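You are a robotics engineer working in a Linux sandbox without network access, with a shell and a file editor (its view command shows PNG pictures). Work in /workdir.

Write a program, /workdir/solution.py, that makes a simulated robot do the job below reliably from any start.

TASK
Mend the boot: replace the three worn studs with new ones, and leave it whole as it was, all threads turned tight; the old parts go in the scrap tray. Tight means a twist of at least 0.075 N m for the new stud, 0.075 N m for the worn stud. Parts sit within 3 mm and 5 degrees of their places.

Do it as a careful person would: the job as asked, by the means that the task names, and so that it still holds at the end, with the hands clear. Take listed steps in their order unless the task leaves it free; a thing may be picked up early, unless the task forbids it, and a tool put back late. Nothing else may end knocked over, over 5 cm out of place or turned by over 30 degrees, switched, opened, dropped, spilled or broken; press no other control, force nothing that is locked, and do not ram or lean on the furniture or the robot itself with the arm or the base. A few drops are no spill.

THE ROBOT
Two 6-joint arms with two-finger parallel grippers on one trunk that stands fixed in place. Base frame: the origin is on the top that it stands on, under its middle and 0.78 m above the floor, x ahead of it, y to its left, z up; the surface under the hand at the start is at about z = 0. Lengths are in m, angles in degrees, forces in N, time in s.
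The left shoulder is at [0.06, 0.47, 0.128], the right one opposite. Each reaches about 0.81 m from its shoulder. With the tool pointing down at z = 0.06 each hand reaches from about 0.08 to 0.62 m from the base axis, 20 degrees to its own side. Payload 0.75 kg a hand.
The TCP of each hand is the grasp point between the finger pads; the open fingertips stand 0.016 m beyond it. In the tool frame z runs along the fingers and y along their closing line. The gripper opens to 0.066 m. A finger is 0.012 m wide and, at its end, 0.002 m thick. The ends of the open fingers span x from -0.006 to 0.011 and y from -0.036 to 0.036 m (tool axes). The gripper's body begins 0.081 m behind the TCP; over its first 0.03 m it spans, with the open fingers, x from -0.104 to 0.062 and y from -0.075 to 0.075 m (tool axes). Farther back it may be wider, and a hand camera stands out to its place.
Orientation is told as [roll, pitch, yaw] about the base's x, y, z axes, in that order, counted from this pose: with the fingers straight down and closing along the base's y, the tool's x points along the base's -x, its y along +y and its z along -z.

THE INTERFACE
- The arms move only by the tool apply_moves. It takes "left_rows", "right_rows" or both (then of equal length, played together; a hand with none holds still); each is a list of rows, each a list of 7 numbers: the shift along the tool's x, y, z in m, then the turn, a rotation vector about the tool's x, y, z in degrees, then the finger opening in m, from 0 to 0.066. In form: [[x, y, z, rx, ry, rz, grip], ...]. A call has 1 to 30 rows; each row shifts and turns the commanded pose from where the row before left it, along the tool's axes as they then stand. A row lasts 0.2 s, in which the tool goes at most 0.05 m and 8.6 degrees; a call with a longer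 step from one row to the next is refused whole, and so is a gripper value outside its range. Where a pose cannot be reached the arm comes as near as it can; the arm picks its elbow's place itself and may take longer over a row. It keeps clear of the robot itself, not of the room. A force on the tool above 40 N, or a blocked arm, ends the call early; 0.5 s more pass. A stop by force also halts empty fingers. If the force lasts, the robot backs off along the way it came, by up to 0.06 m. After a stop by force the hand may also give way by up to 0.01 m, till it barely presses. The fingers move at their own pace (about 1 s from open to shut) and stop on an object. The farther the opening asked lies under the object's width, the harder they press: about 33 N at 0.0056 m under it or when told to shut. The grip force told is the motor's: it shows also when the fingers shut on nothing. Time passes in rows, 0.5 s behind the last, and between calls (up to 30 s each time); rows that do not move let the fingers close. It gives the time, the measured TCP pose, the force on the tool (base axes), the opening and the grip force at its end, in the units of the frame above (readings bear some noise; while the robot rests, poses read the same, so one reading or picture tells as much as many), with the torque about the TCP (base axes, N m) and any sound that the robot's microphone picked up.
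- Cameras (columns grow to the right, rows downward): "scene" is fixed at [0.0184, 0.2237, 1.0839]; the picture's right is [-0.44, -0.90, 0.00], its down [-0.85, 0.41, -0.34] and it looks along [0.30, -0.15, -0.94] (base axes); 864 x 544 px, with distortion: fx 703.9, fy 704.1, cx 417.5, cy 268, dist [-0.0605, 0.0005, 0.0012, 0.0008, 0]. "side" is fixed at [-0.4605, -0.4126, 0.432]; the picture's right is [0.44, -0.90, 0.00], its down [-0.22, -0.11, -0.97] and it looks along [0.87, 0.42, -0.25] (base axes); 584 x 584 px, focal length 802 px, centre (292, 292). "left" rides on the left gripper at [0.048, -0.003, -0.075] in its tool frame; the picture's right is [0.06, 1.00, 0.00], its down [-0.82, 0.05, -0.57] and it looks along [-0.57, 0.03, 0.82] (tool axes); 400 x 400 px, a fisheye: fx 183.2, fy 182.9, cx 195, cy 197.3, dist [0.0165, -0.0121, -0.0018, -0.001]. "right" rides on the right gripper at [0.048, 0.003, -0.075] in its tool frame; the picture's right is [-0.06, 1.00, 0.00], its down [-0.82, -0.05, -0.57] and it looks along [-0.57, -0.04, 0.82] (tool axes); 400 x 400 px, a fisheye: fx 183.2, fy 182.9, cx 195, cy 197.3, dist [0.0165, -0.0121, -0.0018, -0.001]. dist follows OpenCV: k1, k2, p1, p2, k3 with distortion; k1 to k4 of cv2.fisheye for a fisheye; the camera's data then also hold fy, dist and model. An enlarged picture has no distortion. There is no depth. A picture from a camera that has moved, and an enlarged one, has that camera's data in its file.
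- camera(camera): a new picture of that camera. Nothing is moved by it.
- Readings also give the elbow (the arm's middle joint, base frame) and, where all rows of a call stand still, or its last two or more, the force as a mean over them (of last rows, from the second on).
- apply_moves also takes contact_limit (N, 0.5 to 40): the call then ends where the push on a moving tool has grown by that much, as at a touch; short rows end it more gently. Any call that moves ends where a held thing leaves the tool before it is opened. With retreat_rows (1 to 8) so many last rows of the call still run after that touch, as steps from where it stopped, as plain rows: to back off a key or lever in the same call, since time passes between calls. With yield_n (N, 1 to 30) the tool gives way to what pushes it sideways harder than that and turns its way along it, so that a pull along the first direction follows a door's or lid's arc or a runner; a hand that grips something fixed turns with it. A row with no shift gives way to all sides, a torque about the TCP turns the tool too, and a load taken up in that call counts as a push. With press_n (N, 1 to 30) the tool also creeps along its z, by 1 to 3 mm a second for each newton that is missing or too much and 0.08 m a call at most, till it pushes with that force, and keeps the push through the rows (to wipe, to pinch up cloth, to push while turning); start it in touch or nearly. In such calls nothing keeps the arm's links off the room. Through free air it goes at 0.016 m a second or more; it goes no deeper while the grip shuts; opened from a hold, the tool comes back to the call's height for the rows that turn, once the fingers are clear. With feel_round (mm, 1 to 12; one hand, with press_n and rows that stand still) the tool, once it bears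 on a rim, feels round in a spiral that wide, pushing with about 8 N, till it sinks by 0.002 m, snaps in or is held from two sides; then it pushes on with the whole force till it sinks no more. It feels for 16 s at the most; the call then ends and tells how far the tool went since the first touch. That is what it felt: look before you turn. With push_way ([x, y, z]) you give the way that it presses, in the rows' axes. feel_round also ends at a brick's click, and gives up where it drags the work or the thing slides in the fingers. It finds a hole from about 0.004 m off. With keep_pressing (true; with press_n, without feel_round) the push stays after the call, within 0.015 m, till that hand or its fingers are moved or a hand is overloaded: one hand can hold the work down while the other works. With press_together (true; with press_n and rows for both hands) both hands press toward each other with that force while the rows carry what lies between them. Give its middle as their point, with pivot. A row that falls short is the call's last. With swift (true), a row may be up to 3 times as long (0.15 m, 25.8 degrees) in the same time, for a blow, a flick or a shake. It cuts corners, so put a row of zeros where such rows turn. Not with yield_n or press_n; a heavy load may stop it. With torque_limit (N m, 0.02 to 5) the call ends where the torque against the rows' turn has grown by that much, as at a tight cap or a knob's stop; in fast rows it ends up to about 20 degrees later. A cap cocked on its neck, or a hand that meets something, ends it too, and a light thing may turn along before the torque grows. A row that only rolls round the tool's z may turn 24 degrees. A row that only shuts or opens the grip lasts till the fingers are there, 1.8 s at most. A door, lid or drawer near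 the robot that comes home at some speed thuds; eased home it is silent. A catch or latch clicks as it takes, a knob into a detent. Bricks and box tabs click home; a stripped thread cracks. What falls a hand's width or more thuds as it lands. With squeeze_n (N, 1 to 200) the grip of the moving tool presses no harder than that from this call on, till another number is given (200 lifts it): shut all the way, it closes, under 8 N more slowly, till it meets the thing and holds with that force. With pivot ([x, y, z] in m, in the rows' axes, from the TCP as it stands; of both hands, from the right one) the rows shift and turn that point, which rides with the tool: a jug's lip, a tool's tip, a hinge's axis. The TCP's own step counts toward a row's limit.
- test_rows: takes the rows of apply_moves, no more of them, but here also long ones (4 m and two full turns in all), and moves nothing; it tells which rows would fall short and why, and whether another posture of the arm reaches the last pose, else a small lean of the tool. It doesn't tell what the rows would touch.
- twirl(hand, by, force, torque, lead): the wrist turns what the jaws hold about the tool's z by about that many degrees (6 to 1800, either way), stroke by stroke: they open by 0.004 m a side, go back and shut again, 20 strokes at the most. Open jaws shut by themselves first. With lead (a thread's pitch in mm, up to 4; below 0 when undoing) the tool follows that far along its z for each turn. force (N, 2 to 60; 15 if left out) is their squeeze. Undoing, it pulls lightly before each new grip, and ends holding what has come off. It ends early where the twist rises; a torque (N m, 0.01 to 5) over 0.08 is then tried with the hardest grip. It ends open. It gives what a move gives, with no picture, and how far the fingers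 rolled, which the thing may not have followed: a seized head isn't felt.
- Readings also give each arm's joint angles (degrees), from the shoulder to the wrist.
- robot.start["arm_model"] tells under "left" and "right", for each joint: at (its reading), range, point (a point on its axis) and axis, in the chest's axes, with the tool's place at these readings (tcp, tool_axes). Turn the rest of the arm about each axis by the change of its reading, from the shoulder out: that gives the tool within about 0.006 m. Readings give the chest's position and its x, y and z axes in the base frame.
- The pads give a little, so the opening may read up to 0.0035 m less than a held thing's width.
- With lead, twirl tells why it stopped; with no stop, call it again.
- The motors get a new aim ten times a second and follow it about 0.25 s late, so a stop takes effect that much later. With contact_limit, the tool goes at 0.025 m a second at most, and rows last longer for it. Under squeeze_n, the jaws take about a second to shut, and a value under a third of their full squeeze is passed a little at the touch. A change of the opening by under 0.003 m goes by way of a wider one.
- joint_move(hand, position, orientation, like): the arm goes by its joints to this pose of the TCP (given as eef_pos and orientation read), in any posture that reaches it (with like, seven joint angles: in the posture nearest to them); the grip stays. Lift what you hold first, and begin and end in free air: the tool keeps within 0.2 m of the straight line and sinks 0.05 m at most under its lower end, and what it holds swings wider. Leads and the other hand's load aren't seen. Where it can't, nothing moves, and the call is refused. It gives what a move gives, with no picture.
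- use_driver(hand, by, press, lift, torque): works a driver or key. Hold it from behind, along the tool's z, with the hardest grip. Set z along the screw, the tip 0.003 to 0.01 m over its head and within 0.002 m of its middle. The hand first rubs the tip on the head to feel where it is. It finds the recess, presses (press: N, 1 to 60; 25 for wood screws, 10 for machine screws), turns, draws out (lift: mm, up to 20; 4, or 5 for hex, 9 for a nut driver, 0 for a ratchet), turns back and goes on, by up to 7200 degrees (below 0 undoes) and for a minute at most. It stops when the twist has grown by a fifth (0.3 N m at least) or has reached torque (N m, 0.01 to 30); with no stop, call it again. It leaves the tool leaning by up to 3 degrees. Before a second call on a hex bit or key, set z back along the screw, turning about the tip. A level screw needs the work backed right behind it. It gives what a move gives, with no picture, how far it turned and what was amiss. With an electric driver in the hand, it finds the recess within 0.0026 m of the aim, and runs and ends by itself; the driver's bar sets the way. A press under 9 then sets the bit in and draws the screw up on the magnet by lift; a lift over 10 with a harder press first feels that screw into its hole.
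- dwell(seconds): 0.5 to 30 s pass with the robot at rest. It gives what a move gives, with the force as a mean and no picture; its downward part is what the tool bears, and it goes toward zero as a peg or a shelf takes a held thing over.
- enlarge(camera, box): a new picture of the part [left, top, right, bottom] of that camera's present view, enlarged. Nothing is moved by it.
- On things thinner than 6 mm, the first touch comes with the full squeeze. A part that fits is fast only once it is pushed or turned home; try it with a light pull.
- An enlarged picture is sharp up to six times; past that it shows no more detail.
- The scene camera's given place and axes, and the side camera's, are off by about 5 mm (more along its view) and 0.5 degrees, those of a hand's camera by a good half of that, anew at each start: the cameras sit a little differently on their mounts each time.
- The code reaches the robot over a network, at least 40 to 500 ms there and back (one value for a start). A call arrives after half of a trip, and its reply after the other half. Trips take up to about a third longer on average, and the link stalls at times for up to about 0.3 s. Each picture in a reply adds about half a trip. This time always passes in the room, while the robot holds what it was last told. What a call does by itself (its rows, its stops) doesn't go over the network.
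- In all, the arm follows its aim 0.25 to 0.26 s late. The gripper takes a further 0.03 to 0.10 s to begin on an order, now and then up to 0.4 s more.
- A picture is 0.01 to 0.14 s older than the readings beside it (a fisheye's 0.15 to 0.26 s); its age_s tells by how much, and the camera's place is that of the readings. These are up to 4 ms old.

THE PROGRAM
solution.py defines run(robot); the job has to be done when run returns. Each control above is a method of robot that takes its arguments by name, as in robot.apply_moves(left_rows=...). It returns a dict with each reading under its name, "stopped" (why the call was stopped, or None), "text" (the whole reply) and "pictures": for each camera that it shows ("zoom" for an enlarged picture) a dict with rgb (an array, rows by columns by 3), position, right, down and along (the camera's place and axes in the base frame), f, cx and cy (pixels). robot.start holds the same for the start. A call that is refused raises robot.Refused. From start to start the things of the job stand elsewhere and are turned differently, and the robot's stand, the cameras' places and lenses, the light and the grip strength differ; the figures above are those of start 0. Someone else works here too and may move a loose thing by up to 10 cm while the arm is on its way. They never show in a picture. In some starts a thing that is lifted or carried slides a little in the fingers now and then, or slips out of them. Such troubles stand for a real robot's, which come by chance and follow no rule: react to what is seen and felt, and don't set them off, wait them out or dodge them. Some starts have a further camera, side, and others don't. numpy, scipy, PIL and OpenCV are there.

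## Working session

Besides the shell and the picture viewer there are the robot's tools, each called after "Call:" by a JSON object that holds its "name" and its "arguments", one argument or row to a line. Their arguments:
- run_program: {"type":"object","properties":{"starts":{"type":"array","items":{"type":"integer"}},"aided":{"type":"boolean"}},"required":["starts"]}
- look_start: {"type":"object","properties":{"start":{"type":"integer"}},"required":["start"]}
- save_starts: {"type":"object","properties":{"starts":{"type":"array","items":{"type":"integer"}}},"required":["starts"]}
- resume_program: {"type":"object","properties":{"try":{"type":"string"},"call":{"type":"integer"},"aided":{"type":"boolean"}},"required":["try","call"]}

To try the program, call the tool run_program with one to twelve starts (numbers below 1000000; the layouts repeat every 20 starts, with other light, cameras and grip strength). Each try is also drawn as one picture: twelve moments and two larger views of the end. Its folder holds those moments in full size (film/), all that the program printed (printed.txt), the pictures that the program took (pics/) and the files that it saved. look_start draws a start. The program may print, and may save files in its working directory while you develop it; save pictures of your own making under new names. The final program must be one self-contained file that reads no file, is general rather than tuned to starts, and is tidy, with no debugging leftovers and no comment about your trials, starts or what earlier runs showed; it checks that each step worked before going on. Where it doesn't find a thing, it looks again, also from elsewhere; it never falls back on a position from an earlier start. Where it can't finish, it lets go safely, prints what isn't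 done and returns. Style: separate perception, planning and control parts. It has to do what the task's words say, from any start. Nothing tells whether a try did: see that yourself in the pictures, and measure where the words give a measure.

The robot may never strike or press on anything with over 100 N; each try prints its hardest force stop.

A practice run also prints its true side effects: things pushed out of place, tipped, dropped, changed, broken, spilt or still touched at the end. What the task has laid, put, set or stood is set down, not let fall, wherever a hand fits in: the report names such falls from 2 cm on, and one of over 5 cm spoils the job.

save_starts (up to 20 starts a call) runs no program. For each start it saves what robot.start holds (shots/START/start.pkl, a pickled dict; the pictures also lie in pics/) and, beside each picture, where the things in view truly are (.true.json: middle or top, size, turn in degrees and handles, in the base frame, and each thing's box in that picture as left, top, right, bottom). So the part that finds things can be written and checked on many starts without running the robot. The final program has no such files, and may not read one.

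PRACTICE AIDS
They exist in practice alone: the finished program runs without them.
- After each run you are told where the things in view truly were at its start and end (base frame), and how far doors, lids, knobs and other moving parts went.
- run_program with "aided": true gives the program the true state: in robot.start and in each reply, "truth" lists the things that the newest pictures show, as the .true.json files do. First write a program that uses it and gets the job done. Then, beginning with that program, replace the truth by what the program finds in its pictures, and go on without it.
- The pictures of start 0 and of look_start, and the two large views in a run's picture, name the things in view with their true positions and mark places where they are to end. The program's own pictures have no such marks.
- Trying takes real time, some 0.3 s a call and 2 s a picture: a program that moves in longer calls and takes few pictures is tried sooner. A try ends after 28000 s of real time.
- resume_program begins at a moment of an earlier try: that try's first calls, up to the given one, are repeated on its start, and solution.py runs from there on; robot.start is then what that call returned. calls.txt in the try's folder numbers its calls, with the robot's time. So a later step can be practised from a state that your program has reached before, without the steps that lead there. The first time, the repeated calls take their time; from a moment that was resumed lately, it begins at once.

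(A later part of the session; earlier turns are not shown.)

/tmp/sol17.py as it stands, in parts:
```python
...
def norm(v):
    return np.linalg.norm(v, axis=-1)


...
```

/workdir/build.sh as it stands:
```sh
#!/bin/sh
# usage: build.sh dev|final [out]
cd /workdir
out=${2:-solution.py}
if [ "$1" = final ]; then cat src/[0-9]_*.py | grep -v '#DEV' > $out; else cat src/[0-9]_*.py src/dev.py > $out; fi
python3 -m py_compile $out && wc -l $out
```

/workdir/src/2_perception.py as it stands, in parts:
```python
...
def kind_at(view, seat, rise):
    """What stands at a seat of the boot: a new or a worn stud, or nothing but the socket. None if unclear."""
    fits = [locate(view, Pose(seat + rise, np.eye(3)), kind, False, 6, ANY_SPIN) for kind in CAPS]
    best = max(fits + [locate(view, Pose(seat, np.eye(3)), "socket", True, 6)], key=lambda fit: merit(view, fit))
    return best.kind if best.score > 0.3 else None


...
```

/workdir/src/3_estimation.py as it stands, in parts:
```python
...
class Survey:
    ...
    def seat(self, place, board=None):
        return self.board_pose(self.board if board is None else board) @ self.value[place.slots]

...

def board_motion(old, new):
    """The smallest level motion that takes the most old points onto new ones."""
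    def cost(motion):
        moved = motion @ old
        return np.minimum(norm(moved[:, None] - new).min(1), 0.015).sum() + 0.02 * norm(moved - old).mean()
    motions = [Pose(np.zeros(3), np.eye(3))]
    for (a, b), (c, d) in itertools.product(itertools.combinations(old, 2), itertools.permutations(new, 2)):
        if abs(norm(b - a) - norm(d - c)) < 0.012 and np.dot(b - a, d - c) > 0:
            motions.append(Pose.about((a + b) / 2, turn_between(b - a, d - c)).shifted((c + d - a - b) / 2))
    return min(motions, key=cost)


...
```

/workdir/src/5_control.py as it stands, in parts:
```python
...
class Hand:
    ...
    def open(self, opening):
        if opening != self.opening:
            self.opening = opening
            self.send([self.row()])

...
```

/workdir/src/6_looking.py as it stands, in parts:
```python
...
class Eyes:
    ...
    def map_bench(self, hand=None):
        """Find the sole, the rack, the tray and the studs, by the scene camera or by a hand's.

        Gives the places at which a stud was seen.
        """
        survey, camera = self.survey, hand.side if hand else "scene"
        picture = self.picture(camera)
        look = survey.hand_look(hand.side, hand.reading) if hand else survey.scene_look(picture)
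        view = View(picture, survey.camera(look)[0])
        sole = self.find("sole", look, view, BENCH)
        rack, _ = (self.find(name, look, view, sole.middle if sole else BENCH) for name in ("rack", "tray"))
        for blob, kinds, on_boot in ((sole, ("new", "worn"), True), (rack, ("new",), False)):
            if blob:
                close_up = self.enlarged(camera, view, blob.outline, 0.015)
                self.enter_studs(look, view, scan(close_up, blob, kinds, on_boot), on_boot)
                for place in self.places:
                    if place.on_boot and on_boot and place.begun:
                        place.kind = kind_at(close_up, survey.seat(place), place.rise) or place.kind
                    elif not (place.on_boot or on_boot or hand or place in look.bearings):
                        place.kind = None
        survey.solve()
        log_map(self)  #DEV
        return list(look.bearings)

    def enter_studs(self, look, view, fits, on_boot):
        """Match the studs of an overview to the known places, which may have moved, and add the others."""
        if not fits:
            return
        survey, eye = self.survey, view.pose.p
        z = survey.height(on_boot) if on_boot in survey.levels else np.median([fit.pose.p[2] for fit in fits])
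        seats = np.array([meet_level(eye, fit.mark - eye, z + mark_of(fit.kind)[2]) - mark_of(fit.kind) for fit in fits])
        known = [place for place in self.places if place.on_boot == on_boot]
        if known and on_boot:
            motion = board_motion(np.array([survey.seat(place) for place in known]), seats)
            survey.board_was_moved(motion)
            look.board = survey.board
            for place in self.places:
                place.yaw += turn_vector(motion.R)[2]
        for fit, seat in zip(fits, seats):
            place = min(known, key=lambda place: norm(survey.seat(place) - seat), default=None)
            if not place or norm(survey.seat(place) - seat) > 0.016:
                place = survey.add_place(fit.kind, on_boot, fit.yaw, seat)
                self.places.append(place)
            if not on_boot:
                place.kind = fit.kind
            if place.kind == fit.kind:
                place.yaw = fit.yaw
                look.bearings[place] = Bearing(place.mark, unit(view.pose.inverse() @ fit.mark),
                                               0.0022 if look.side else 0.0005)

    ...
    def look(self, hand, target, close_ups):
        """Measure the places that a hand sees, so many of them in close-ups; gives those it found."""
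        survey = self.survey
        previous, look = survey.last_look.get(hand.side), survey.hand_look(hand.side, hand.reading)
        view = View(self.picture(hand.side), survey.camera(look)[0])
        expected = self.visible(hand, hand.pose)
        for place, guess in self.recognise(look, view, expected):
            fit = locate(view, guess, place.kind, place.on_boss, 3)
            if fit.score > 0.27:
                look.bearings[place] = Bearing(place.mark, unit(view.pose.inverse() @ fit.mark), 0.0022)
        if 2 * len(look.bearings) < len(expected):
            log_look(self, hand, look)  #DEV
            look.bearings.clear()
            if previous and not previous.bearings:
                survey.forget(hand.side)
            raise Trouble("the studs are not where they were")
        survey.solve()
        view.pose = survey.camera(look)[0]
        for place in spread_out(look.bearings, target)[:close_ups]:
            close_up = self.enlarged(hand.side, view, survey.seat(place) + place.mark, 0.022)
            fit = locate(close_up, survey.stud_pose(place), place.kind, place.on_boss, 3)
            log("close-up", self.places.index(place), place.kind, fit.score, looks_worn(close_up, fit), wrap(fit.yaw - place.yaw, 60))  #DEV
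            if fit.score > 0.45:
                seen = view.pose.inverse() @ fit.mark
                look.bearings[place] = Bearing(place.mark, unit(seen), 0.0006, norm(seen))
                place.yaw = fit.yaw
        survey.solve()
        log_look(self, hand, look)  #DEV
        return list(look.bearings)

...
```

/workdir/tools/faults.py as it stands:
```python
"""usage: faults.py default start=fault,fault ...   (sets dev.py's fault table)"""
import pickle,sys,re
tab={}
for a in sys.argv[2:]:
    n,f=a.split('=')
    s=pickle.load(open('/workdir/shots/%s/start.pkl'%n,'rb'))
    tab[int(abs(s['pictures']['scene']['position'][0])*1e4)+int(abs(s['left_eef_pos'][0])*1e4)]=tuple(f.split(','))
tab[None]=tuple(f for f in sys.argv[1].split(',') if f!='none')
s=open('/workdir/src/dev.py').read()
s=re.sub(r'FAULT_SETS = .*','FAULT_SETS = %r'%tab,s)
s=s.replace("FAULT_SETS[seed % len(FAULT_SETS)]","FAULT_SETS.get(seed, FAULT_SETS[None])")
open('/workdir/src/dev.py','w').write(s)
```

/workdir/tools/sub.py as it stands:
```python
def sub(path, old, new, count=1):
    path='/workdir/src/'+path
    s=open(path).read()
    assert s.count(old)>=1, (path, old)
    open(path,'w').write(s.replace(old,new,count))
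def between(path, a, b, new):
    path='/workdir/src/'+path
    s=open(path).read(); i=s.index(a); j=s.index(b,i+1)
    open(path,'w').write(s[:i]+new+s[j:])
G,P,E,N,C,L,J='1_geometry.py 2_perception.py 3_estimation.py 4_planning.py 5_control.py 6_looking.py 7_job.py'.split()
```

```bash
cd /workdir && grep -n -E "TROUBLE|===|LOOK|RESULT" runs/026_start16/out.txt | cut -c1-150 | tail -34; grep -c place runs/026_start16/out.txt; grep place runs/026_start16/out.txt | tail -22
```

```text
970:TROUBLE the studs are not where they were
1019:=== put in left [345.8  43.9 137.7]
1026:  LOOK left vis [2, 3, 4, 7, 9, 10] 10sZ:0.0/1.7 9n:0.5 7nZ:0.0/-0.1 own [ 0.  -0.1  0.1 -0.1 -0.  -0.1] lev 137.9 24.3 brd [69.5 -4.3 17.2]
1032:  LOOK left vis [3]  own [0. 0. 0. 0. 0. 0.] lev 137.9 24.3 brd [69.5 -4.3 17.2]
1033:TROUBLE the studs are not where they were
1079:=== put in left [346.5  43.3 137.9]
1086:  LOOK left vis [0, 2, 4, 9, 10] 0nZ:0.0/-0.4 10sZ:0.0/2.0 9n:0.2 own [ 0.1 -0.2  0.1 -0.1 -0.1 -0.1] lev 138.5 24.8 brd [68.9 -4.4 16.9]
1091:  LOOK left vis [3]  own [0. 0. 0. 0. 0. 0.] lev 138.5 24.8 brd [68.9 -4.4 16.9]
1092:TROUBLE the studs are not where they were
1139:=== put in left [345.3  45.  138.4]
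1145:  LOOK left vis [1, 2, 3, 7, 9, 10] 3w:3.8 10sZ:0.1/-1.8 9n:0.4 7n:0.6 1nZ:0.1/0.4 own [ 0.  -0.  -0.1 -0.  -0.   0. ] lev 138.1 24.6 brd [68.8 -
1150:  LOOK left vis [3]  own [0. 0. 0. 0. 0. 0.] lev 138.1 24.6 brd [68.8 -4.6 16.9]
1151:TROUBLE the studs are not where they were
1197:=== put in left [345.2  44.9 138.1]
1203:  LOOK left vis [2, 3, 4, 7, 9, 10] 9n:0.1 10sZ:0.1/3.1 7nZ:0.1/0.8 own [ 0.1 -0.1 -0.3 -0.   0.  -0. ] lev 138.4 24.7 brd [68.7 -4.3 17. ]
1208:  LOOK left vis [3]  own [0. 0. 0. 0. 0. 0.] lev 138.4 24.7 brd [68.7 -4.3 17. ]
1209:TROUBLE the studs are not where they were
1255:=== put in left [345.1  45.2 138.4]
1260:  LOOK left vis [3, 10] 10sZ:0.0/3.0 own [-0.  -0.1  0.1 -0.   0.   0. ] lev 138.5 24.8 brd [69.5 -4.  17.1]
1264:  LOOK left vis [3]  own [0. 0. 0. 0. 0. 0.] lev 138.5 24.8 brd [69.5 -4.  17.1]
1265:TROUBLE the studs are not where they were
1311:=== put in left [344.9  45.  138.5]
1317:  LOOK left vis [0, 2, 4, 9, 10] 0nZ:0.0/0.3 10sZ:0.1/1.8 9n:0.8 own [-0.  -0.1  0.3 -0.  -0.  -0. ] lev 138.5 24.8 brd [69.2 -3.9 17. ]
1322:  LOOK left vis [3]  own [0. 0. 0. 0. 0. 0.] lev 138.5 24.8 brd [69.2 -3.9 17. ]
1323:TROUBLE the studs are not where they were
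1369:=== put in left [345.3  45.5 138.4]
1374:  LOOK left vis [4, 10] 10sZ:0.0/2.4 own [ 0.   0.   0.1  0.  -0.   0. ] lev 138.5 24.8 brd [69.5 -4.4 17. ]
1379:  LOOK left vis [3]  own [0. 0. 0. 0. 0. 0.] lev 138.5 24.8 brd [69.5 -4.4 17. ]
1380:TROUBLE the studs are not where they were
1426:=== put in left [345.1  45.3 138.5]
1432:  LOOK left vis [1, 2, 3, 7, 9, 10] 3w:2.9 10sZ:0.0/0.2 9n:0.4 7n:0.6 1nZ:0.0/0.1 own [ 0.  -0.   0.  -0.1 -0.   0. ] lev 138.4 24.8 brd [68.8 -4
1437:  LOOK left vis [3]  own [0. 0. 0. 0. 0. 0.] lev 138.4 24.8 brd [68.8 -4.2 16.9]
1438:TROUBLE the studs are not where they were
1476:RESULT ['1 new studs are not in the boot and tight']
300
  place new True [399.9 231.1 138.5] yaw 27 [-5.1 -3.9 -2.5]
  place new True [355.  231.8 138.5] yaw 14 [-5.  -3.2 -2.5]
  place new True [382.6  94.3 138.5] yaw 52 [-31.4 -14.7  -2.5]
  place worn True [405.5  43.7 138.5] yaw 52 [-6.5 -5.3 -2.5]
  place new False [267.2 150.8  24.8] yaw 49 [ 12.2 -45.2  -0.2]
  place None False [250.9 241.4  24.8] yaw 29 [-4.1 -1.6 -0.2]
  place None False [250.3 194.8  24.8] yaw 29 [-4.7 -1.2 -0.2]
  place new True [408.1 104.9 138.5] yaw 4 [-5.9 -4.1 -2.5]
  place None False [251.5 288.1  24.8] yaw 28 [-3.5 -1.9 -0.2]
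  place new True [344.  105.6 138.5] yaw 33 [-6.  -3.4 -2.5]
  place socket True [345.3  45.4 138.5] yaw 2 [-6.7 -3.6 -2.5]
  place new True [399.5 231.  138.5] yaw 31 [-5.5 -4.  -2.5]
  place new True [354.6 231.8 138.5] yaw 14 [-5.4 -3.2 -2.5]
  place new True [382.3  94.3 138.5] yaw 52 [-31.7 -14.7  -2.5]
  place worn True [405.3  43.6 138.5] yaw 52 [-6.7 -5.4 -2.5]
  place new False [266.9 150.7  24.8] yaw 49 [ 11.9 -45.3  -0.2]
  place None False [250.5 241.2  24.8] yaw 29 [-4.5 -1.8 -0.2]
  place None False [250.  194.7  24.8] yaw 29 [-5.  -1.3 -0.2]
  place new True [407.8 104.9 138.5] yaw 5 [-6.2 -4.1 -2.5]
  place None False [251.1 287.9  24.8] yaw 28 [-3.9 -2.1 -0.2]
  place new True [343.7 105.6 138.5] yaw 32 [-6.3 -3.4 -2.5]
  place socket True [345.1  45.3 138.5] yaw 2 [-6.9 -3.7 -2.5]
```

```bash
cd /workdir && cat runs/02[2-5]_start*/out.txt | awk '$1=="close-up"{k=$3" "$5; n[k]++; s[k]+=$4; if($4<0.45)l[k]++} END{for(k in n)print k,n[k],s[k]/n[k],l[k]}'; cat > dev/looks.py <<'E'
import re,glob,collections
C=collections.Counter()
for d in sorted(glob.glob('runs/02[2-4]_start*')):
    mode=None;k=0
    for l in open(d+'/out.txt'):
        if l.startswith('==='): mode=l.split()[1];k=0
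        m=re.match(r'  LOOK \w+ vis \[(.*?)\] (.*) own',l)
        if m:
            k+=1; vis=[x for x in m.group(1).split(',') if x.strip()]; f=m.group(2).split()
            C[mode,min(k,2),len(vis),len(vis)-len(f)]+=1
for mode in ('take','fetch','put'):
  for k in (1,2):
    print(mode,k,' '.join('%d-%d:%d'%(a[2],a[3],n) for a,n in sorted(C.items()) if a[:2]==(mode,k)))
E
python3 dev/looks.py
```

```text
worn True 321 0.667916 9
new True 3 0.358333 2
socket False 85 0.708671 
new False 664 0.667343 29
take 1 4-0:4 4-1:1 5--1:2 5-0:20 5-1:8 5-2:1 6-0:10 6-1:4 6-2:1 7--1:1 7-0:4 7-1:1 8-0:2 8-1:1 8-2:1 9-0:1 9-2:4 9-3:1
take 2 2--1:1 3-0:1 4--1:4 4-0:16 5--1:1 5-0:28 6--1:2 6-0:9 6-1:1 7-0:4
fetch 1 3--1:1 3-0:4 4--1:1 4-0:16 4-1:2 5--1:1 5-0:16 5-1:6 5-2:2 6-0:13 7-0:2 8-0:1
fetch 2 1-0:36 2-0:23 3-0:6
put 1 4-0:1 5-0:16 5-1:2 6-0:37 6-1:5 6-2:2 7-0:3
put 2 0-0:1 1-0:24 2-0:25 3-0:23
```

```bash
cd /workdir && PYTHONPATH=tools python3 - <<'E'
from sub import *
sub(E, '''def board_motion(old, new):
    """The smallest level motion that takes the most old points onto new ones."""
    def cost(motion):
        moved = motion @ old
        return np.minimum(norm(moved[:, None] - new).min(1), 0.015).sum() + 0.02 * norm(moved - old).mean()
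''', '''def board_motion(old, new, alike):
    """The smallest level motion that takes the most old points onto new ones that are alike (a table)."""
    def cost(motion):
        moved = motion @ old
        gaps = np.where(alike, norm(moved[:, None] - new), np.inf).min(1)
        return np.minimum(gaps, 0.015).sum() + 0.02 * norm(moved - old).mean()
''')
sub(L, '''            motion = board_motion(np.array([survey.seat(place) for place in known]), seats)
''', '''            motion = board_motion(np.array([survey.seat(place) for place in known]), seats,
                                  [[place.kind == fit.kind for fit in fits] for place in known])
''')
sub(L, '''            if not on_boot:
                place.kind = fit.kind
''', '''            if not place.begun:
                place.kind = fit.kind
''')
sub(L, '''                for place in self.places:
                    if place.on_boot and on_boot and place.begun:
                        place.kind = kind_at(close_up, survey.seat(place), place.rise) or place.kind
                    elif not (place.on_boot or on_boot or hand or place in look.bearings):
                        place.kind = None
''', '''                for place in filter(lambda place: place.on_boot == on_boot, self.places):
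                    if place.begun:
                        place.kind = kind_at(close_up, survey.seat(place), place.rise) or place.kind
                    elif not hand and place not in look.bearings:
                        place.kind = None
''')
sub(L, "        if 2 * len(look.bearings) < len(expected):\n", "        if len(expected) > max(1, 2 * len(look.bearings)):\n")
E
python3 tools/faults.py none 16=blind 19=blind 1=blind; sh build.sh dev
```

```text
1954 solution.py
```

Call:
{"name": "run_program", "arguments": {
  "starts": [16,19,1,600,602,610,612,616,619,627]
}}

```text
start 16: the program ran to its end; ended at 1006 s after 550 calls; force stops 1, the hardest at 40 N; side effects: none; picture: runs/027_start16/film.png
truly, at the start (base frame, m): new stud middle [0.405, 0.235, 0.148], turned 180.0 degrees; new stud middle [0.255, 0.29, 0.032], turned 180.0 degrees; new stud middle [0.255, 0.243, 0.032], turned 180.0 degrees; new stud middle [0.35, 0.109, 0.148], turned 180.0 degrees; new stud middle [0.412, 0.049, 0.148], turned 180.0 degrees; new stud middle [0.255, 0.196, 0.032], turned 180.0 degrees; worn stud middle [0.36, 0.235, 0.145], turned 180.0 degrees; worn stud middle [0.414, 0.109, 0.145], turned 180.0 degrees; worn stud middle [0.352, 0.049, 0.145], turned 180.0 degrees; scrap tray top [0.268, 0.01, 0.016], turned 180.0 degrees; black football boot middle [0.383, 0.129, 0.078], turned 180.0 degrees; iron last middle [0.33, 0.13, 0.051], turned 180.0 degrees; loafer middle [0.36, -0.34, 0.042], turned 0.0 degrees; scrap tray middle [0.268, 0.01, 0.023], turned 180.0 degrees; loafer middle [0.36, -0.22, 0.042], turned 0.0 degrees; sponge middle [0.29, 0.5, 0.016]
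truly, at the end (base frame, m): new stud middle [0.405, 0.235, 0.148], turned -180.0 degrees; new stud middle [0.414, 0.109, 0.148], turned -145.0 degrees; new stud middle [0.352, 0.049, 0.148], turned 84.0 degrees; new stud middle [0.35, 0.109, 0.148], turned -180.0 degrees; new stud middle [0.412, 0.049, 0.148], turned -180.0 degrees; new stud middle [0.36, 0.235, 0.148], turned 117.0 degrees; worn stud middle [0.261, 0.041, 0.026], turned -6.0 degrees; worn stud middle [0.261, 0.011, 0.026], turned 53.0 degrees; worn stud middle [0.279, -0.012, 0.026], turned 54.0 degrees; scrap tray top [0.269, 0.009, 0.016], turned -180.0 degrees; sponge middle [0.29, 0.5, 0.016]; loafer middle [0.36, -0.34, 0.042], turned 0.0 degrees; spray bottle trigger middle [0.616, 0.463, 0.225], turned to -0.0 degrees (shut 0.0, open 20.0); nail brush middle [0.45, 0.5, 0.017], turned 10.0 degrees; loafer middle [0.36, -0.22, 0.042], turned 0.0 degrees; black football boot middle [0.384, 0.129, 0.078], turned -180.0 degrees
truly, parts that move: spray bottle trigger turns from 0 (shut) to 20 (open) degrees: -0 at the start, -0 to -0 on the way, -0 at the end
Looking over the bench again: the left hand met something
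The boot is mended.

start 19: the program ran to its end; ended at 1094 s after 586 calls; force stops 0; side effects: none; picture: runs/027_start19/film.png
truly, at the start (base frame, m): new stud middle [0.405, 0.185, 0.148], turned 180.0 degrees; new stud middle [0.255, 0.24, 0.032], turned 180.0 degrees; new stud middle [0.255, 0.193, 0.032], turned 180.0 degrees; new stud middle [0.35, 0.059, 0.148], turned 180.0 degrees; new stud middle [0.412, -0.001, 0.148], turned 180.0 degrees; new stud middle [0.255, 0.146, 0.032], turned 180.0 degrees; worn stud middle [0.36, 0.185, 0.145], turned 180.0 degrees; worn stud middle [0.414, 0.059, 0.145], turned 180.0 degrees; worn stud middle [0.352, -0.001, 0.145], turned 180.0 degrees; scrap tray top [0.268, -0.04, 0.016], turned 180.0 degrees; black football boot middle [0.383, 0.079, 0.078], turned 180.0 degrees; loafer middle [0.36, -0.39, 0.042], turned 0.0 degrees; iron last middle [0.33, 0.08, 0.051], turned 180.0 degrees; loafer middle [0.36, -0.27, 0.042], turned 0.0 degrees; sponge middle [0.29, 0.45, 0.016]; scrap tray middle [0.268, -0.04, 0.023], turned 180.0 degrees
truly, at the end (base frame, m): new stud middle [0.405, 0.185, 0.148], turned 180.0 degrees; new stud middle [0.352, -0.001, 0.148], turned -158.0 degrees; new stud middle [0.414, 0.059, 0.148], turned 90.0 degrees; new stud middle [0.35, 0.059, 0.148], turned 180.0 degrees; new stud middle [0.412, -0.001, 0.148], turned 180.0 degrees; new stud middle [0.36, 0.185, 0.148], turned 98.0 degrees; worn stud middle [0.268, -0.007, 0.026], turned 53.0 degrees; worn stud middle [0.259, -0.039, 0.026], turned 51.0 degrees; worn stud middle [0.269, -0.069, 0.026], turned -58.0 degrees; scrap tray top [0.268, -0.039, 0.016], turned 180.0 degrees; sponge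 middle [0.29, 0.45, 0.016]; loafer middle [0.36, -0.39, 0.042], turned 0.0 degrees; spray bottle trigger middle [0.616, 0.413, 0.225], turned to -0.0 degrees (shut 0.0, open 20.0); nail brush middle [0.45, 0.45, 0.017], turned 10.0 degrees; loafer middle [0.36, -0.27, 0.042], turned 0.0 degrees; microfibre cloth middle [0.37, 0.72, 0.006]
truly, parts that move: spray bottle trigger turns from 0 (shut) to 20 (open) degrees: -0 at the start, -0 to -0 on the way, -0 at the end; right drawer of the bench slides from 0 (shut) to 360 (open) mm: 0 at the start, 0 to 0 on the way, 0 at the end
The boot is mended.

start 1: the program ran to its end; ended at 1593 s after 823 calls; force stops 0; side effects: none; picture: runs/027_start1/film.png
truly, at the start (base frame, m): new stud middle [0.405, 0.135, 0.148], turned 180.0 degrees; new stud middle [0.255, 0.19, 0.032], turned 180.0 degrees; new stud middle [0.255, 0.143, 0.032], turned 180.0 degrees; new stud middle [0.35, 0.009, 0.148], turned 180.0 degrees; new stud middle [0.412, -0.051, 0.148], turned 180.0 degrees; new stud middle [0.255, 0.096, 0.032], turned 180.0 degrees; worn stud middle [0.36, 0.135, 0.145], turned 180.0 degrees; worn stud middle [0.414, 0.009, 0.145], turned 180.0 degrees; worn stud middle [0.352, -0.051, 0.145], turned 180.0 degrees; scrap tray top [0.268, -0.09, 0.016], turned 180.0 degrees; black football boot middle [0.383, 0.029, 0.078], turned 180.0 degrees; scrap tray middle [0.268, -0.09, 0.023], turned 180.0 degrees; iron last middle [0.33, 0.03, 0.051], turned 180.0 degrees; sponge middle [0.29, 0.4, 0.016]; spray bottle trigger middle [0.616, 0.362, 0.225], turned to -0.0 degrees (shut 0.0, open 20.0); loafer middle [0.36, -0.32, 0.042], turned 0.0 degrees
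truly, at the end (base frame, m): new stud middle [0.405, 0.137, 0.148], turned -180.0 degrees; new stud middle [0.415, 0.011, 0.148], turned -152.0 degrees; new stud middle [0.36, 0.137, 0.148], turned 93.0 degrees; new stud middle [0.351, 0.011, 0.148], turned -180.0 degrees; new stud middle [0.413, -0.049, 0.148], turned -180.0 degrees; new stud middle [0.353, -0.049, 0.148], turned -152.0 degrees; worn stud middle [0.262, -0.057, 0.026], turned 111.0 degrees; worn stud middle [0.283, -0.087, 0.024], turned 112.0 degrees; worn stud middle [0.261, -0.116, 0.026], turned -61.0 degrees; scrap tray top [0.27, -0.088, 0.016], turned -180.0 degrees; loafer middle [0.36, -0.44, 0.042], turned 0.0 degrees; sponge middle [0.29, 0.4, 0.016]; loafer middle [0.36, -0.32, 0.042], turned 0.0 degrees; nail brush middle [0.45, 0.4, 0.017], turned 10.0 degrees; microfibre cloth middle [0.37, 0.67, 0.006]; water jug middle [0.635, 0.52, 0.09], turned -70.0 degrees
truly, parts that move: spray bottle trigger turns from 0 (shut) to 20 (open) degrees: -0 at the start, -0 to -0 on the way, -0 at the end; right drawer of the bench slides from 0 (shut) to 360 (open) mm: 0 at the start, 0 to 0 on the way, 0 at the end
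Looking over the bench again: a stud slipped out of the fingers
Looking over the bench again: a stud slipped out of the fingers
The boot is mended.

start 600: the program ran to its end; ended at 1025 s after 526 calls; force stops 0; side effects: none; picture: runs/027_start600/film.png
truly, at the start (base frame, m): new stud middle [0.405, 0.035, 0.148], turned 180.0 degrees; new stud middle [0.255, 0.09, 0.032], turned 180.0 degrees; new stud middle [0.255, 0.043, 0.032], turned 180.0 degrees; new stud middle [0.35, -0.091, 0.148], turned 180.0 degrees; new stud middle [0.412, -0.151, 0.148], turned 180.0 degrees; new stud middle [0.255, -0.004, 0.032], turned 180.0 degrees; worn stud middle [0.36, 0.035, 0.145], turned 180.0 degrees; worn stud middle [0.414, -0.091, 0.145], turned 180.0 degrees; worn stud middle [0.352, -0.151, 0.145], turned 180.0 degrees; scrap tray top [0.268, -0.19, 0.016], turned 180.0 degrees; black football boot middle [0.383, -0.071, 0.078], turned 180.0 degrees; scrap tray middle [0.268, -0.19, 0.023], turned 180.0 degrees; iron last middle [0.33, -0.07, 0.051], turned 180.0 degrees; loafer middle [0.36, -0.42, 0.042], turned 0.0 degrees; sponge middle [0.29, 0.3, 0.016]; spray bottle trigger middle [0.616, 0.262, 0.225], turned to -0.0 degrees (shut 0.0, open 20.0)
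truly, at the end (base frame, m): new stud middle [0.405, 0.034, 0.148], turned 180.0 degrees; new stud middle [0.36, 0.035, 0.148], turned -149.0 degrees; new stud middle [0.414, -0.092, 0.148], turned -113.0 degrees; new stud middle [0.35, -0.091, 0.148], turned 180.0 degrees; new stud middle [0.412, -0.152, 0.148], turned 180.0 degrees; new stud middle [0.352, -0.151, 0.148], turned -158.0 degrees; worn stud middle [0.26, -0.155, 0.024], turned 39.0 degrees; worn stud middle [0.26, -0.19, 0.026], turned -66.0 degrees; worn stud middle [0.263, -0.222, 0.026], turned -69.0 degrees; scrap tray top [0.268, -0.19, 0.016], turned 180.0 degrees; loafer middle [0.36, -0.42, 0.042], turned 0.0 degrees; loafer middle [0.36, -0.54, 0.042], turned 0.0 degrees; microfibre cloth middle [0.37, 0.57, 0.006]; sponge middle [0.29, 0.3, 0.016]; nail brush middle [0.45, 0.3, 0.017], turned 10.0 degrees; spray bottle trigger middle [0.616, 0.262, 0.225], turned to -0.0 degrees (shut 0.0, open 20.0)
truly, parts that move: spray bottle trigger turns from 0 (shut) to 20 (open) degrees: -0 at the start, -0 to -0 on the way, -0 at the end; middle drawer of the bench slides from 0 (shut) to 360 (open) mm: 0 at the start, 0 to 0 on the way, 0 at the end
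The boot is mended.

start 602: the program ran to its end; ended at 981 s after 525 calls; force stops 0; side effects: none; picture: runs/027_start602/film.png
truly, at the start (base frame, m): new stud middle [0.405, 0.035, 0.148], turned 180.0 degrees; new stud middle [0.255, 0.09, 0.032], turned 180.0 degrees; new stud middle [0.255, 0.043, 0.032], turned 180.0 degrees; new stud middle [0.35, -0.091, 0.148], turned 180.0 degrees; new stud middle [0.412, -0.151, 0.148], turned 180.0 degrees; new stud middle [0.255, -0.004, 0.032], turned 180.0 degrees; worn stud middle [0.36, 0.035, 0.145], turned 180.0 degrees; worn stud middle [0.414, -0.091, 0.145], turned 180.0 degrees; worn stud middle [0.352, -0.151, 0.145], turned 180.0 degrees; scrap tray top [0.268, -0.19, 0.016], turned 180.0 degrees; black football boot middle [0.383, -0.071, 0.078], turned 180.0 degrees; scrap tray middle [0.268, -0.19, 0.023], turned 180.0 degrees; iron last middle [0.33, -0.07, 0.051], turned 180.0 degrees; microfibre cloth middle [0.37, 0.57, 0.006]; sponge middle [0.29, 0.3, 0.016]; loafer middle [0.36, -0.42, 0.042], turned 0.0 degrees
truly, at the end (base frame, m): new stud middle [0.405, 0.035, 0.148], turned 180.0 degrees; new stud middle [0.36, 0.035, 0.148], turned 130.0 degrees; new stud middle [0.414, -0.091, 0.148], turned -113.0 degrees; new stud middle [0.35, -0.091, 0.148], turned 180.0 degrees; new stud middle [0.412, -0.151, 0.148], turned 180.0 degrees; new stud middle [0.352, -0.151, 0.148], turned -158.0 degrees; worn stud middle [0.245, -0.153, 0.024], turned 65.0 degrees; worn stud middle [0.252, -0.186, 0.026], turned -65.0 degrees; worn stud middle [0.252, -0.219, 0.026], turned -68.0 degrees; scrap tray top [0.267, -0.186, 0.016], turned 179.0 degrees; loafer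 middle [0.36, -0.42, 0.042], turned 0.0 degrees; loafer middle [0.36, -0.54, 0.042], turned 0.0 degrees; microfibre cloth middle [0.37, 0.57, 0.006]; sponge middle [0.29, 0.3, 0.016]; nail brush middle [0.45, 0.3, 0.017], turned 10.0 degrees; spray bottle trigger middle [0.616, 0.262, 0.225], turned to -0.0 degrees (shut 0.0, open 20.0)
truly, parts that move: spray bottle trigger turns from 0 (shut) to 20 (open) degrees: -0 at the start, -0 to -0 on the way, -0 at the end; middle drawer of the bench slides from 0 (shut) to 360 (open) mm: 0 at the start, 0 to 0 on the way, 0 at the end
The boot is mended.

start 610: the program ran to its end; ended at 980 s after 538 calls; force stops 0; side effects: none; picture: runs/027_start610/film.png
truly, at the start (base frame, m): new stud middle [0.405, 0.085, 0.148], turned 180.0 degrees; new stud middle [0.255, 0.14, 0.032], turned 180.0 degrees; new stud middle [0.255, 0.093, 0.032], turned 180.0 degrees; new stud middle [0.35, -0.041, 0.148], turned 180.0 degrees; new stud middle [0.412, -0.101, 0.148], turned 180.0 degrees; new stud middle [0.255, 0.046, 0.032], turned 180.0 degrees; worn stud middle [0.36, 0.085, 0.145], turned 180.0 degrees; worn stud middle [0.414, -0.041, 0.145], turned 180.0 degrees; worn stud middle [0.352, -0.101, 0.145], turned 180.0 degrees; scrap tray top [0.268, -0.14, 0.016], turned 180.0 degrees; black football boot middle [0.383, -0.021, 0.078], turned 180.0 degrees; scrap tray middle [0.268, -0.14, 0.023], turned 180.0 degrees; iron last middle [0.33, -0.02, 0.051], turned 180.0 degrees; loafer middle [0.36, -0.37, 0.042], turned 0.0 degrees; sponge middle [0.29, 0.35, 0.016]; spray bottle trigger middle [0.616, 0.312, 0.225], turned to -0.0 degrees (shut 0.0, open 20.0)
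truly, at the end (base frame, m): new stud middle [0.405, 0.085, 0.148], turned 180.0 degrees; new stud middle [0.36, 0.085, 0.148], turned -152.0 degrees; new stud middle [0.414, -0.041, 0.148], turned -154.0 degrees; new stud middle [0.35, -0.041, 0.148], turned 180.0 degrees; new stud middle [0.412, -0.101, 0.148], turned 180.0 degrees; new stud middle [0.352, -0.101, 0.148], turned -154.0 degrees; worn stud middle [0.252, -0.105, 0.024], turned -97.0 degrees; worn stud middle [0.261, -0.139, 0.026], turned -61.0 degrees; worn stud middle [0.257, -0.171, 0.026], turned -63.0 degrees; scrap tray top [0.269, -0.139, 0.016], turned 180.0 degrees; loafer middle [0.36, -0.49, 0.042], turned 0.0 degrees; loafer middle [0.36, -0.37, 0.042], turned 0.0 degrees; sponge middle [0.29, 0.35, 0.016]; nail brush middle [0.45, 0.35, 0.017], turned 10.0 degrees; microfibre cloth middle [0.37, 0.62, 0.006]; water jug middle [0.635, 0.47, 0.09], turned -70.0 degrees
truly, parts that move: spray bottle trigger turns from 0 (shut) to 20 (open) degrees: -0 at the start, -0 to -0 on the way, -0 at the end
The boot is mended.

start 612: the program ran to its end; ended at 1113 s after 576 calls; force stops 0; side effects: none; picture: runs/027_start612/film.png
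truly, at the start (base frame, m): new stud middle [0.405, 0.135, 0.148], turned 180.0 degrees; new stud middle [0.255, 0.19, 0.032], turned 180.0 degrees; new stud middle [0.255, 0.143, 0.032], turned 180.0 degrees; new stud middle [0.35, 0.009, 0.148], turned 180.0 degrees; new stud middle [0.412, -0.051, 0.148], turned 180.0 degrees; new stud middle [0.255, 0.096, 0.032], turned 180.0 degrees; worn stud middle [0.36, 0.135, 0.145], turned 180.0 degrees; worn stud middle [0.414, 0.009, 0.145], turned 180.0 degrees; worn stud middle [0.352, -0.051, 0.145], turned 180.0 degrees; scrap tray top [0.268, -0.09, 0.016], turned 180.0 degrees; black football boot middle [0.383, 0.029, 0.078], turned 180.0 degrees; scrap tray middle [0.268, -0.09, 0.023], turned 180.0 degrees; iron last middle [0.33, 0.03, 0.051], turned 180.0 degrees; sponge middle [0.29, 0.4, 0.016]; loafer middle [0.36, -0.32, 0.042], turned 0.0 degrees; spray bottle trigger middle [0.616, 0.362, 0.225], turned to -0.0 degrees (shut 0.0, open 20.0)
truly, at the end (base frame, m): new stud middle [0.404, 0.135, 0.148], turned -180.0 degrees; new stud middle [0.359, 0.135, 0.148], turned -132.0 degrees; new stud middle [0.414, 0.009, 0.148], turned 89.0 degrees; new stud middle [0.35, 0.009, 0.148], turned -180.0 degrees; new stud middle [0.412, -0.051, 0.148], turned -180.0 degrees; new stud middle [0.352, -0.051, 0.148], turned -161.0 degrees; worn stud middle [0.263, -0.055, 0.026], turned 49.0 degrees; worn stud middle [0.275, -0.08, 0.024], turned 14.0 degrees; worn stud middle [0.258, -0.116, 0.026], turned -59.0 degrees; scrap tray top [0.268, -0.09, 0.016], turned -180.0 degrees; loafer middle [0.36, -0.44, 0.042], turned 0.0 degrees; sponge middle [0.29, 0.4, 0.016]; loafer middle [0.36, -0.32, 0.042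], turned 0.0 degrees; nail brush middle [0.45, 0.4, 0.017], turned 10.0 degrees; microfibre cloth middle [0.37, 0.67, 0.006]; water jug middle [0.635, 0.52, 0.09], turned -70.0 degrees
truly, parts that move: spray bottle trigger turns from 0 (shut) to 20 (open) degrees: -0 at the start, -0 to -0 on the way, -0 at the end
The boot is mended.

start 616: the program ran to its end; ended at 930 s after 500 calls; force stops 0; side effects: none; picture: runs/027_start616/film.png
truly, at the start (base frame, m): new stud middle [0.405, 0.235, 0.148], turned 180.0 degrees; new stud middle [0.255, 0.29, 0.032], turned 180.0 degrees; new stud middle [0.255, 0.243, 0.032], turned 180.0 degrees; new stud middle [0.35, 0.109, 0.148], turned 180.0 degrees; new stud middle [0.412, 0.049, 0.148], turned 180.0 degrees; new stud middle [0.255, 0.196, 0.032], turned 180.0 degrees; worn stud middle [0.36, 0.235, 0.145], turned 180.0 degrees; worn stud middle [0.414, 0.109, 0.145], turned 180.0 degrees; worn stud middle [0.352, 0.049, 0.145], turned 180.0 degrees; scrap tray top [0.268, 0.01, 0.016], turned 180.0 degrees; black football boot middle [0.383, 0.129, 0.078], turned 180.0 degrees; spray bottle trigger middle [0.616, 0.463, 0.225], turned to -0.0 degrees (shut 0.0, open 20.0); loafer middle [0.36, -0.34, 0.042], turned 0.0 degrees; sponge middle [0.29, 0.5, 0.016]; nail brush middle [0.45, 0.5, 0.017], turned 10.0 degrees; iron last middle [0.33, 0.13, 0.051], turned 180.0 degrees
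truly, at the end (base frame, m): new stud middle [0.405, 0.235, 0.148], turned -180.0 degrees; new stud middle [0.414, 0.109, 0.148], turned -131.0 degrees; new stud middle [0.352, 0.049, 0.148], turned 100.0 degrees; new stud middle [0.35, 0.109, 0.148], turned -180.0 degrees; new stud middle [0.412, 0.049, 0.148], turned -180.0 degrees; new stud middle [0.36, 0.235, 0.148], turned 117.0 degrees; worn stud middle [0.254, 0.039, 0.026], turned -36.0 degrees; worn stud middle [0.262, 0.007, 0.026], turned 113.0 degrees; worn stud middle [0.251, -0.02, 0.026], turned 110.0 degrees; scrap tray top [0.269, 0.009, 0.016], turned -180.0 degrees; sponge middle [0.29, 0.5, 0.016]; loafer middle [0.36, -0.34, 0.042], turned 0.0 degrees; spray bottle trigger middle [0.616, 0.463, 0.225], turned to -0.0 degrees (shut 0.0, open 20.0); nail brush middle [0.45, 0.5, 0.017], turned 10.0 degrees; loafer middle [0.36, -0.22, 0.042], turned 0.0 degrees; black football boot middle [0.384, 0.129, 0.078], turned -180.0 degrees
truly, parts that move: spray bottle trigger turns from 0 (shut) to 20 (open) degrees: -0 at the start, -0 to -0 on the way, -0 at the end; middle drawer of the bench slides from 0 (shut) to 360 (open) mm: 0 at the start, 0 to 0 on the way, 0 at the end
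The boot is mended.

start 619: the program ran to its end; ended at 1151 s after 532 calls; force stops 0; side effects: none; picture: runs/027_start619/film.png
truly, at the start (base frame, m): new stud middle [0.405, 0.185, 0.148], turned 180.0 degrees; new stud middle [0.255, 0.24, 0.032], turned 180.0 degrees; new stud middle [0.255, 0.193, 0.032], turned 180.0 degrees; new stud middle [0.35, 0.059, 0.148], turned 180.0 degrees; new stud middle [0.412, -0.001, 0.148], turned 180.0 degrees; new stud middle [0.255, 0.146, 0.032], turned 180.0 degrees; worn stud middle [0.36, 0.185, 0.145], turned 180.0 degrees; worn stud middle [0.414, 0.059, 0.145], turned 180.0 degrees; worn stud middle [0.352, -0.001, 0.145], turned 180.0 degrees; scrap tray top [0.268, -0.04, 0.016], turned 180.0 degrees; black football boot middle [0.383, 0.079, 0.078], turned 180.0 degrees; loafer middle [0.36, -0.39, 0.042], turned 0.0 degrees; iron last middle [0.33, 0.08, 0.051], turned 180.0 degrees; loafer middle [0.36, -0.27, 0.042], turned 0.0 degrees; scrap tray middle [0.268, -0.04, 0.023], turned 180.0 degrees; sponge middle [0.29, 0.45, 0.016]
truly, at the end (base frame, m): new stud middle [0.404, 0.185, 0.148], turned -180.0 degrees; new stud middle [0.414, 0.06, 0.148], turned -168.0 degrees; new stud middle [0.359, 0.185, 0.148], turned 111.0 degrees; new stud middle [0.35, 0.059, 0.148], turned -180.0 degrees; new stud middle [0.412, 0.0, 0.148], turned -180.0 degrees; new stud middle [0.352, -0.001, 0.148], turned 97.0 degrees; worn stud middle [0.243, -0.036, 0.024], turned 114.0 degrees; worn stud middle [0.258, -0.058, 0.026], turned 111.0 degrees; worn stud middle [0.275, -0.011, 0.024], turned -92.0 degrees; scrap tray top [0.268, -0.04, 0.016], turned -180.0 degrees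; loafer middle [0.36, -0.39, 0.042], turned 0.0 degrees; sponge middle [0.29, 0.45, 0.016]; spray bottle trigger middle [0.616, 0.413, 0.225], turned to -0.0 degrees (shut 0.0, open 20.0); nail brush middle [0.45, 0.45, 0.017], turned 10.0 degrees; loafer middle [0.36, -0.27, 0.042], turned 0.0 degrees; microfibre cloth middle [0.37, 0.72, 0.006]
truly, parts that move: spray bottle trigger turns from 0 (shut) to 20 (open) degrees: -0 at the start, -0 to -0 on the way, -0 at the end
The boot is mended.

start 627: the program ran to its end; ended at 1088 s after 538 calls; force stops 0; side effects: none; picture: runs/027_start627/film.png
truly, at the start (base frame, m): new stud middle [0.405, 0.135, 0.148], turned 180.0 degrees; new stud middle [0.255, 0.19, 0.032], turned 180.0 degrees; new stud middle [0.255, 0.143, 0.032], turned 180.0 degrees; new stud middle [0.35, 0.009, 0.148], turned 180.0 degrees; new stud middle [0.412, -0.051, 0.148], turned 180.0 degrees; new stud middle [0.255, 0.096, 0.032], turned 180.0 degrees; worn stud middle [0.36, 0.135, 0.145], turned 180.0 degrees; worn stud middle [0.414, 0.009, 0.145], turned 180.0 degrees; worn stud middle [0.352, -0.051, 0.145], turned 180.0 degrees; scrap tray top [0.268, -0.09, 0.016], turned 180.0 degrees; black football boot middle [0.383, 0.029, 0.078], turned 180.0 degrees; scrap tray middle [0.268, -0.09, 0.023], turned 180.0 degrees; iron last middle [0.33, 0.03, 0.051], turned 180.0 degrees; loafer middle [0.36, -0.32, 0.042], turned 0.0 degrees; sponge middle [0.29, 0.4, 0.016]; spray bottle trigger middle [0.616, 0.362, 0.225], turned to -0.0 degrees (shut 0.0, open 20.0)
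truly, at the end (base frame, m): new stud middle [0.405, 0.135, 0.148], turned 180.0 degrees; new stud middle [0.415, 0.009, 0.148], turned -150.0 degrees; new stud middle [0.36, 0.135, 0.148], turned 111.0 degrees; new stud middle [0.351, 0.009, 0.148], turned 180.0 degrees; new stud middle [0.413, -0.051, 0.148], turned 180.0 degrees; new stud middle [0.353, -0.051, 0.148], turned -150.0 degrees; worn stud middle [0.249, -0.055, 0.024], turned 50.0 degrees; worn stud middle [0.281, -0.089, 0.026], turned 112.0 degrees; worn stud middle [0.262, -0.119, 0.026], turned -60.0 degrees; scrap tray top [0.269, -0.09, 0.016], turned 180.0 degrees; loafer middle [0.36, -0.44, 0.042], turned 0.0 degrees; sponge middle [0.29, 0.4, 0.016]; loafer middle [0.36, -0.32, 0.042], turned 0.0 degrees; spray bottle trigger middle [0.616, 0.362, 0.225], turned to -0.0 degrees (shut 0.0, open 20.0); nail brush middle [0.45, 0.4, 0.017], turned 10.0 degrees; microfibre cloth middle [0.37, 0.67, 0.006]
truly, parts that move: spray bottle trigger turns from 0 (shut) to 20 (open) degrees: -0 at the start, -0 to -0 on the way, -0 at the end
The boot is mended.
```

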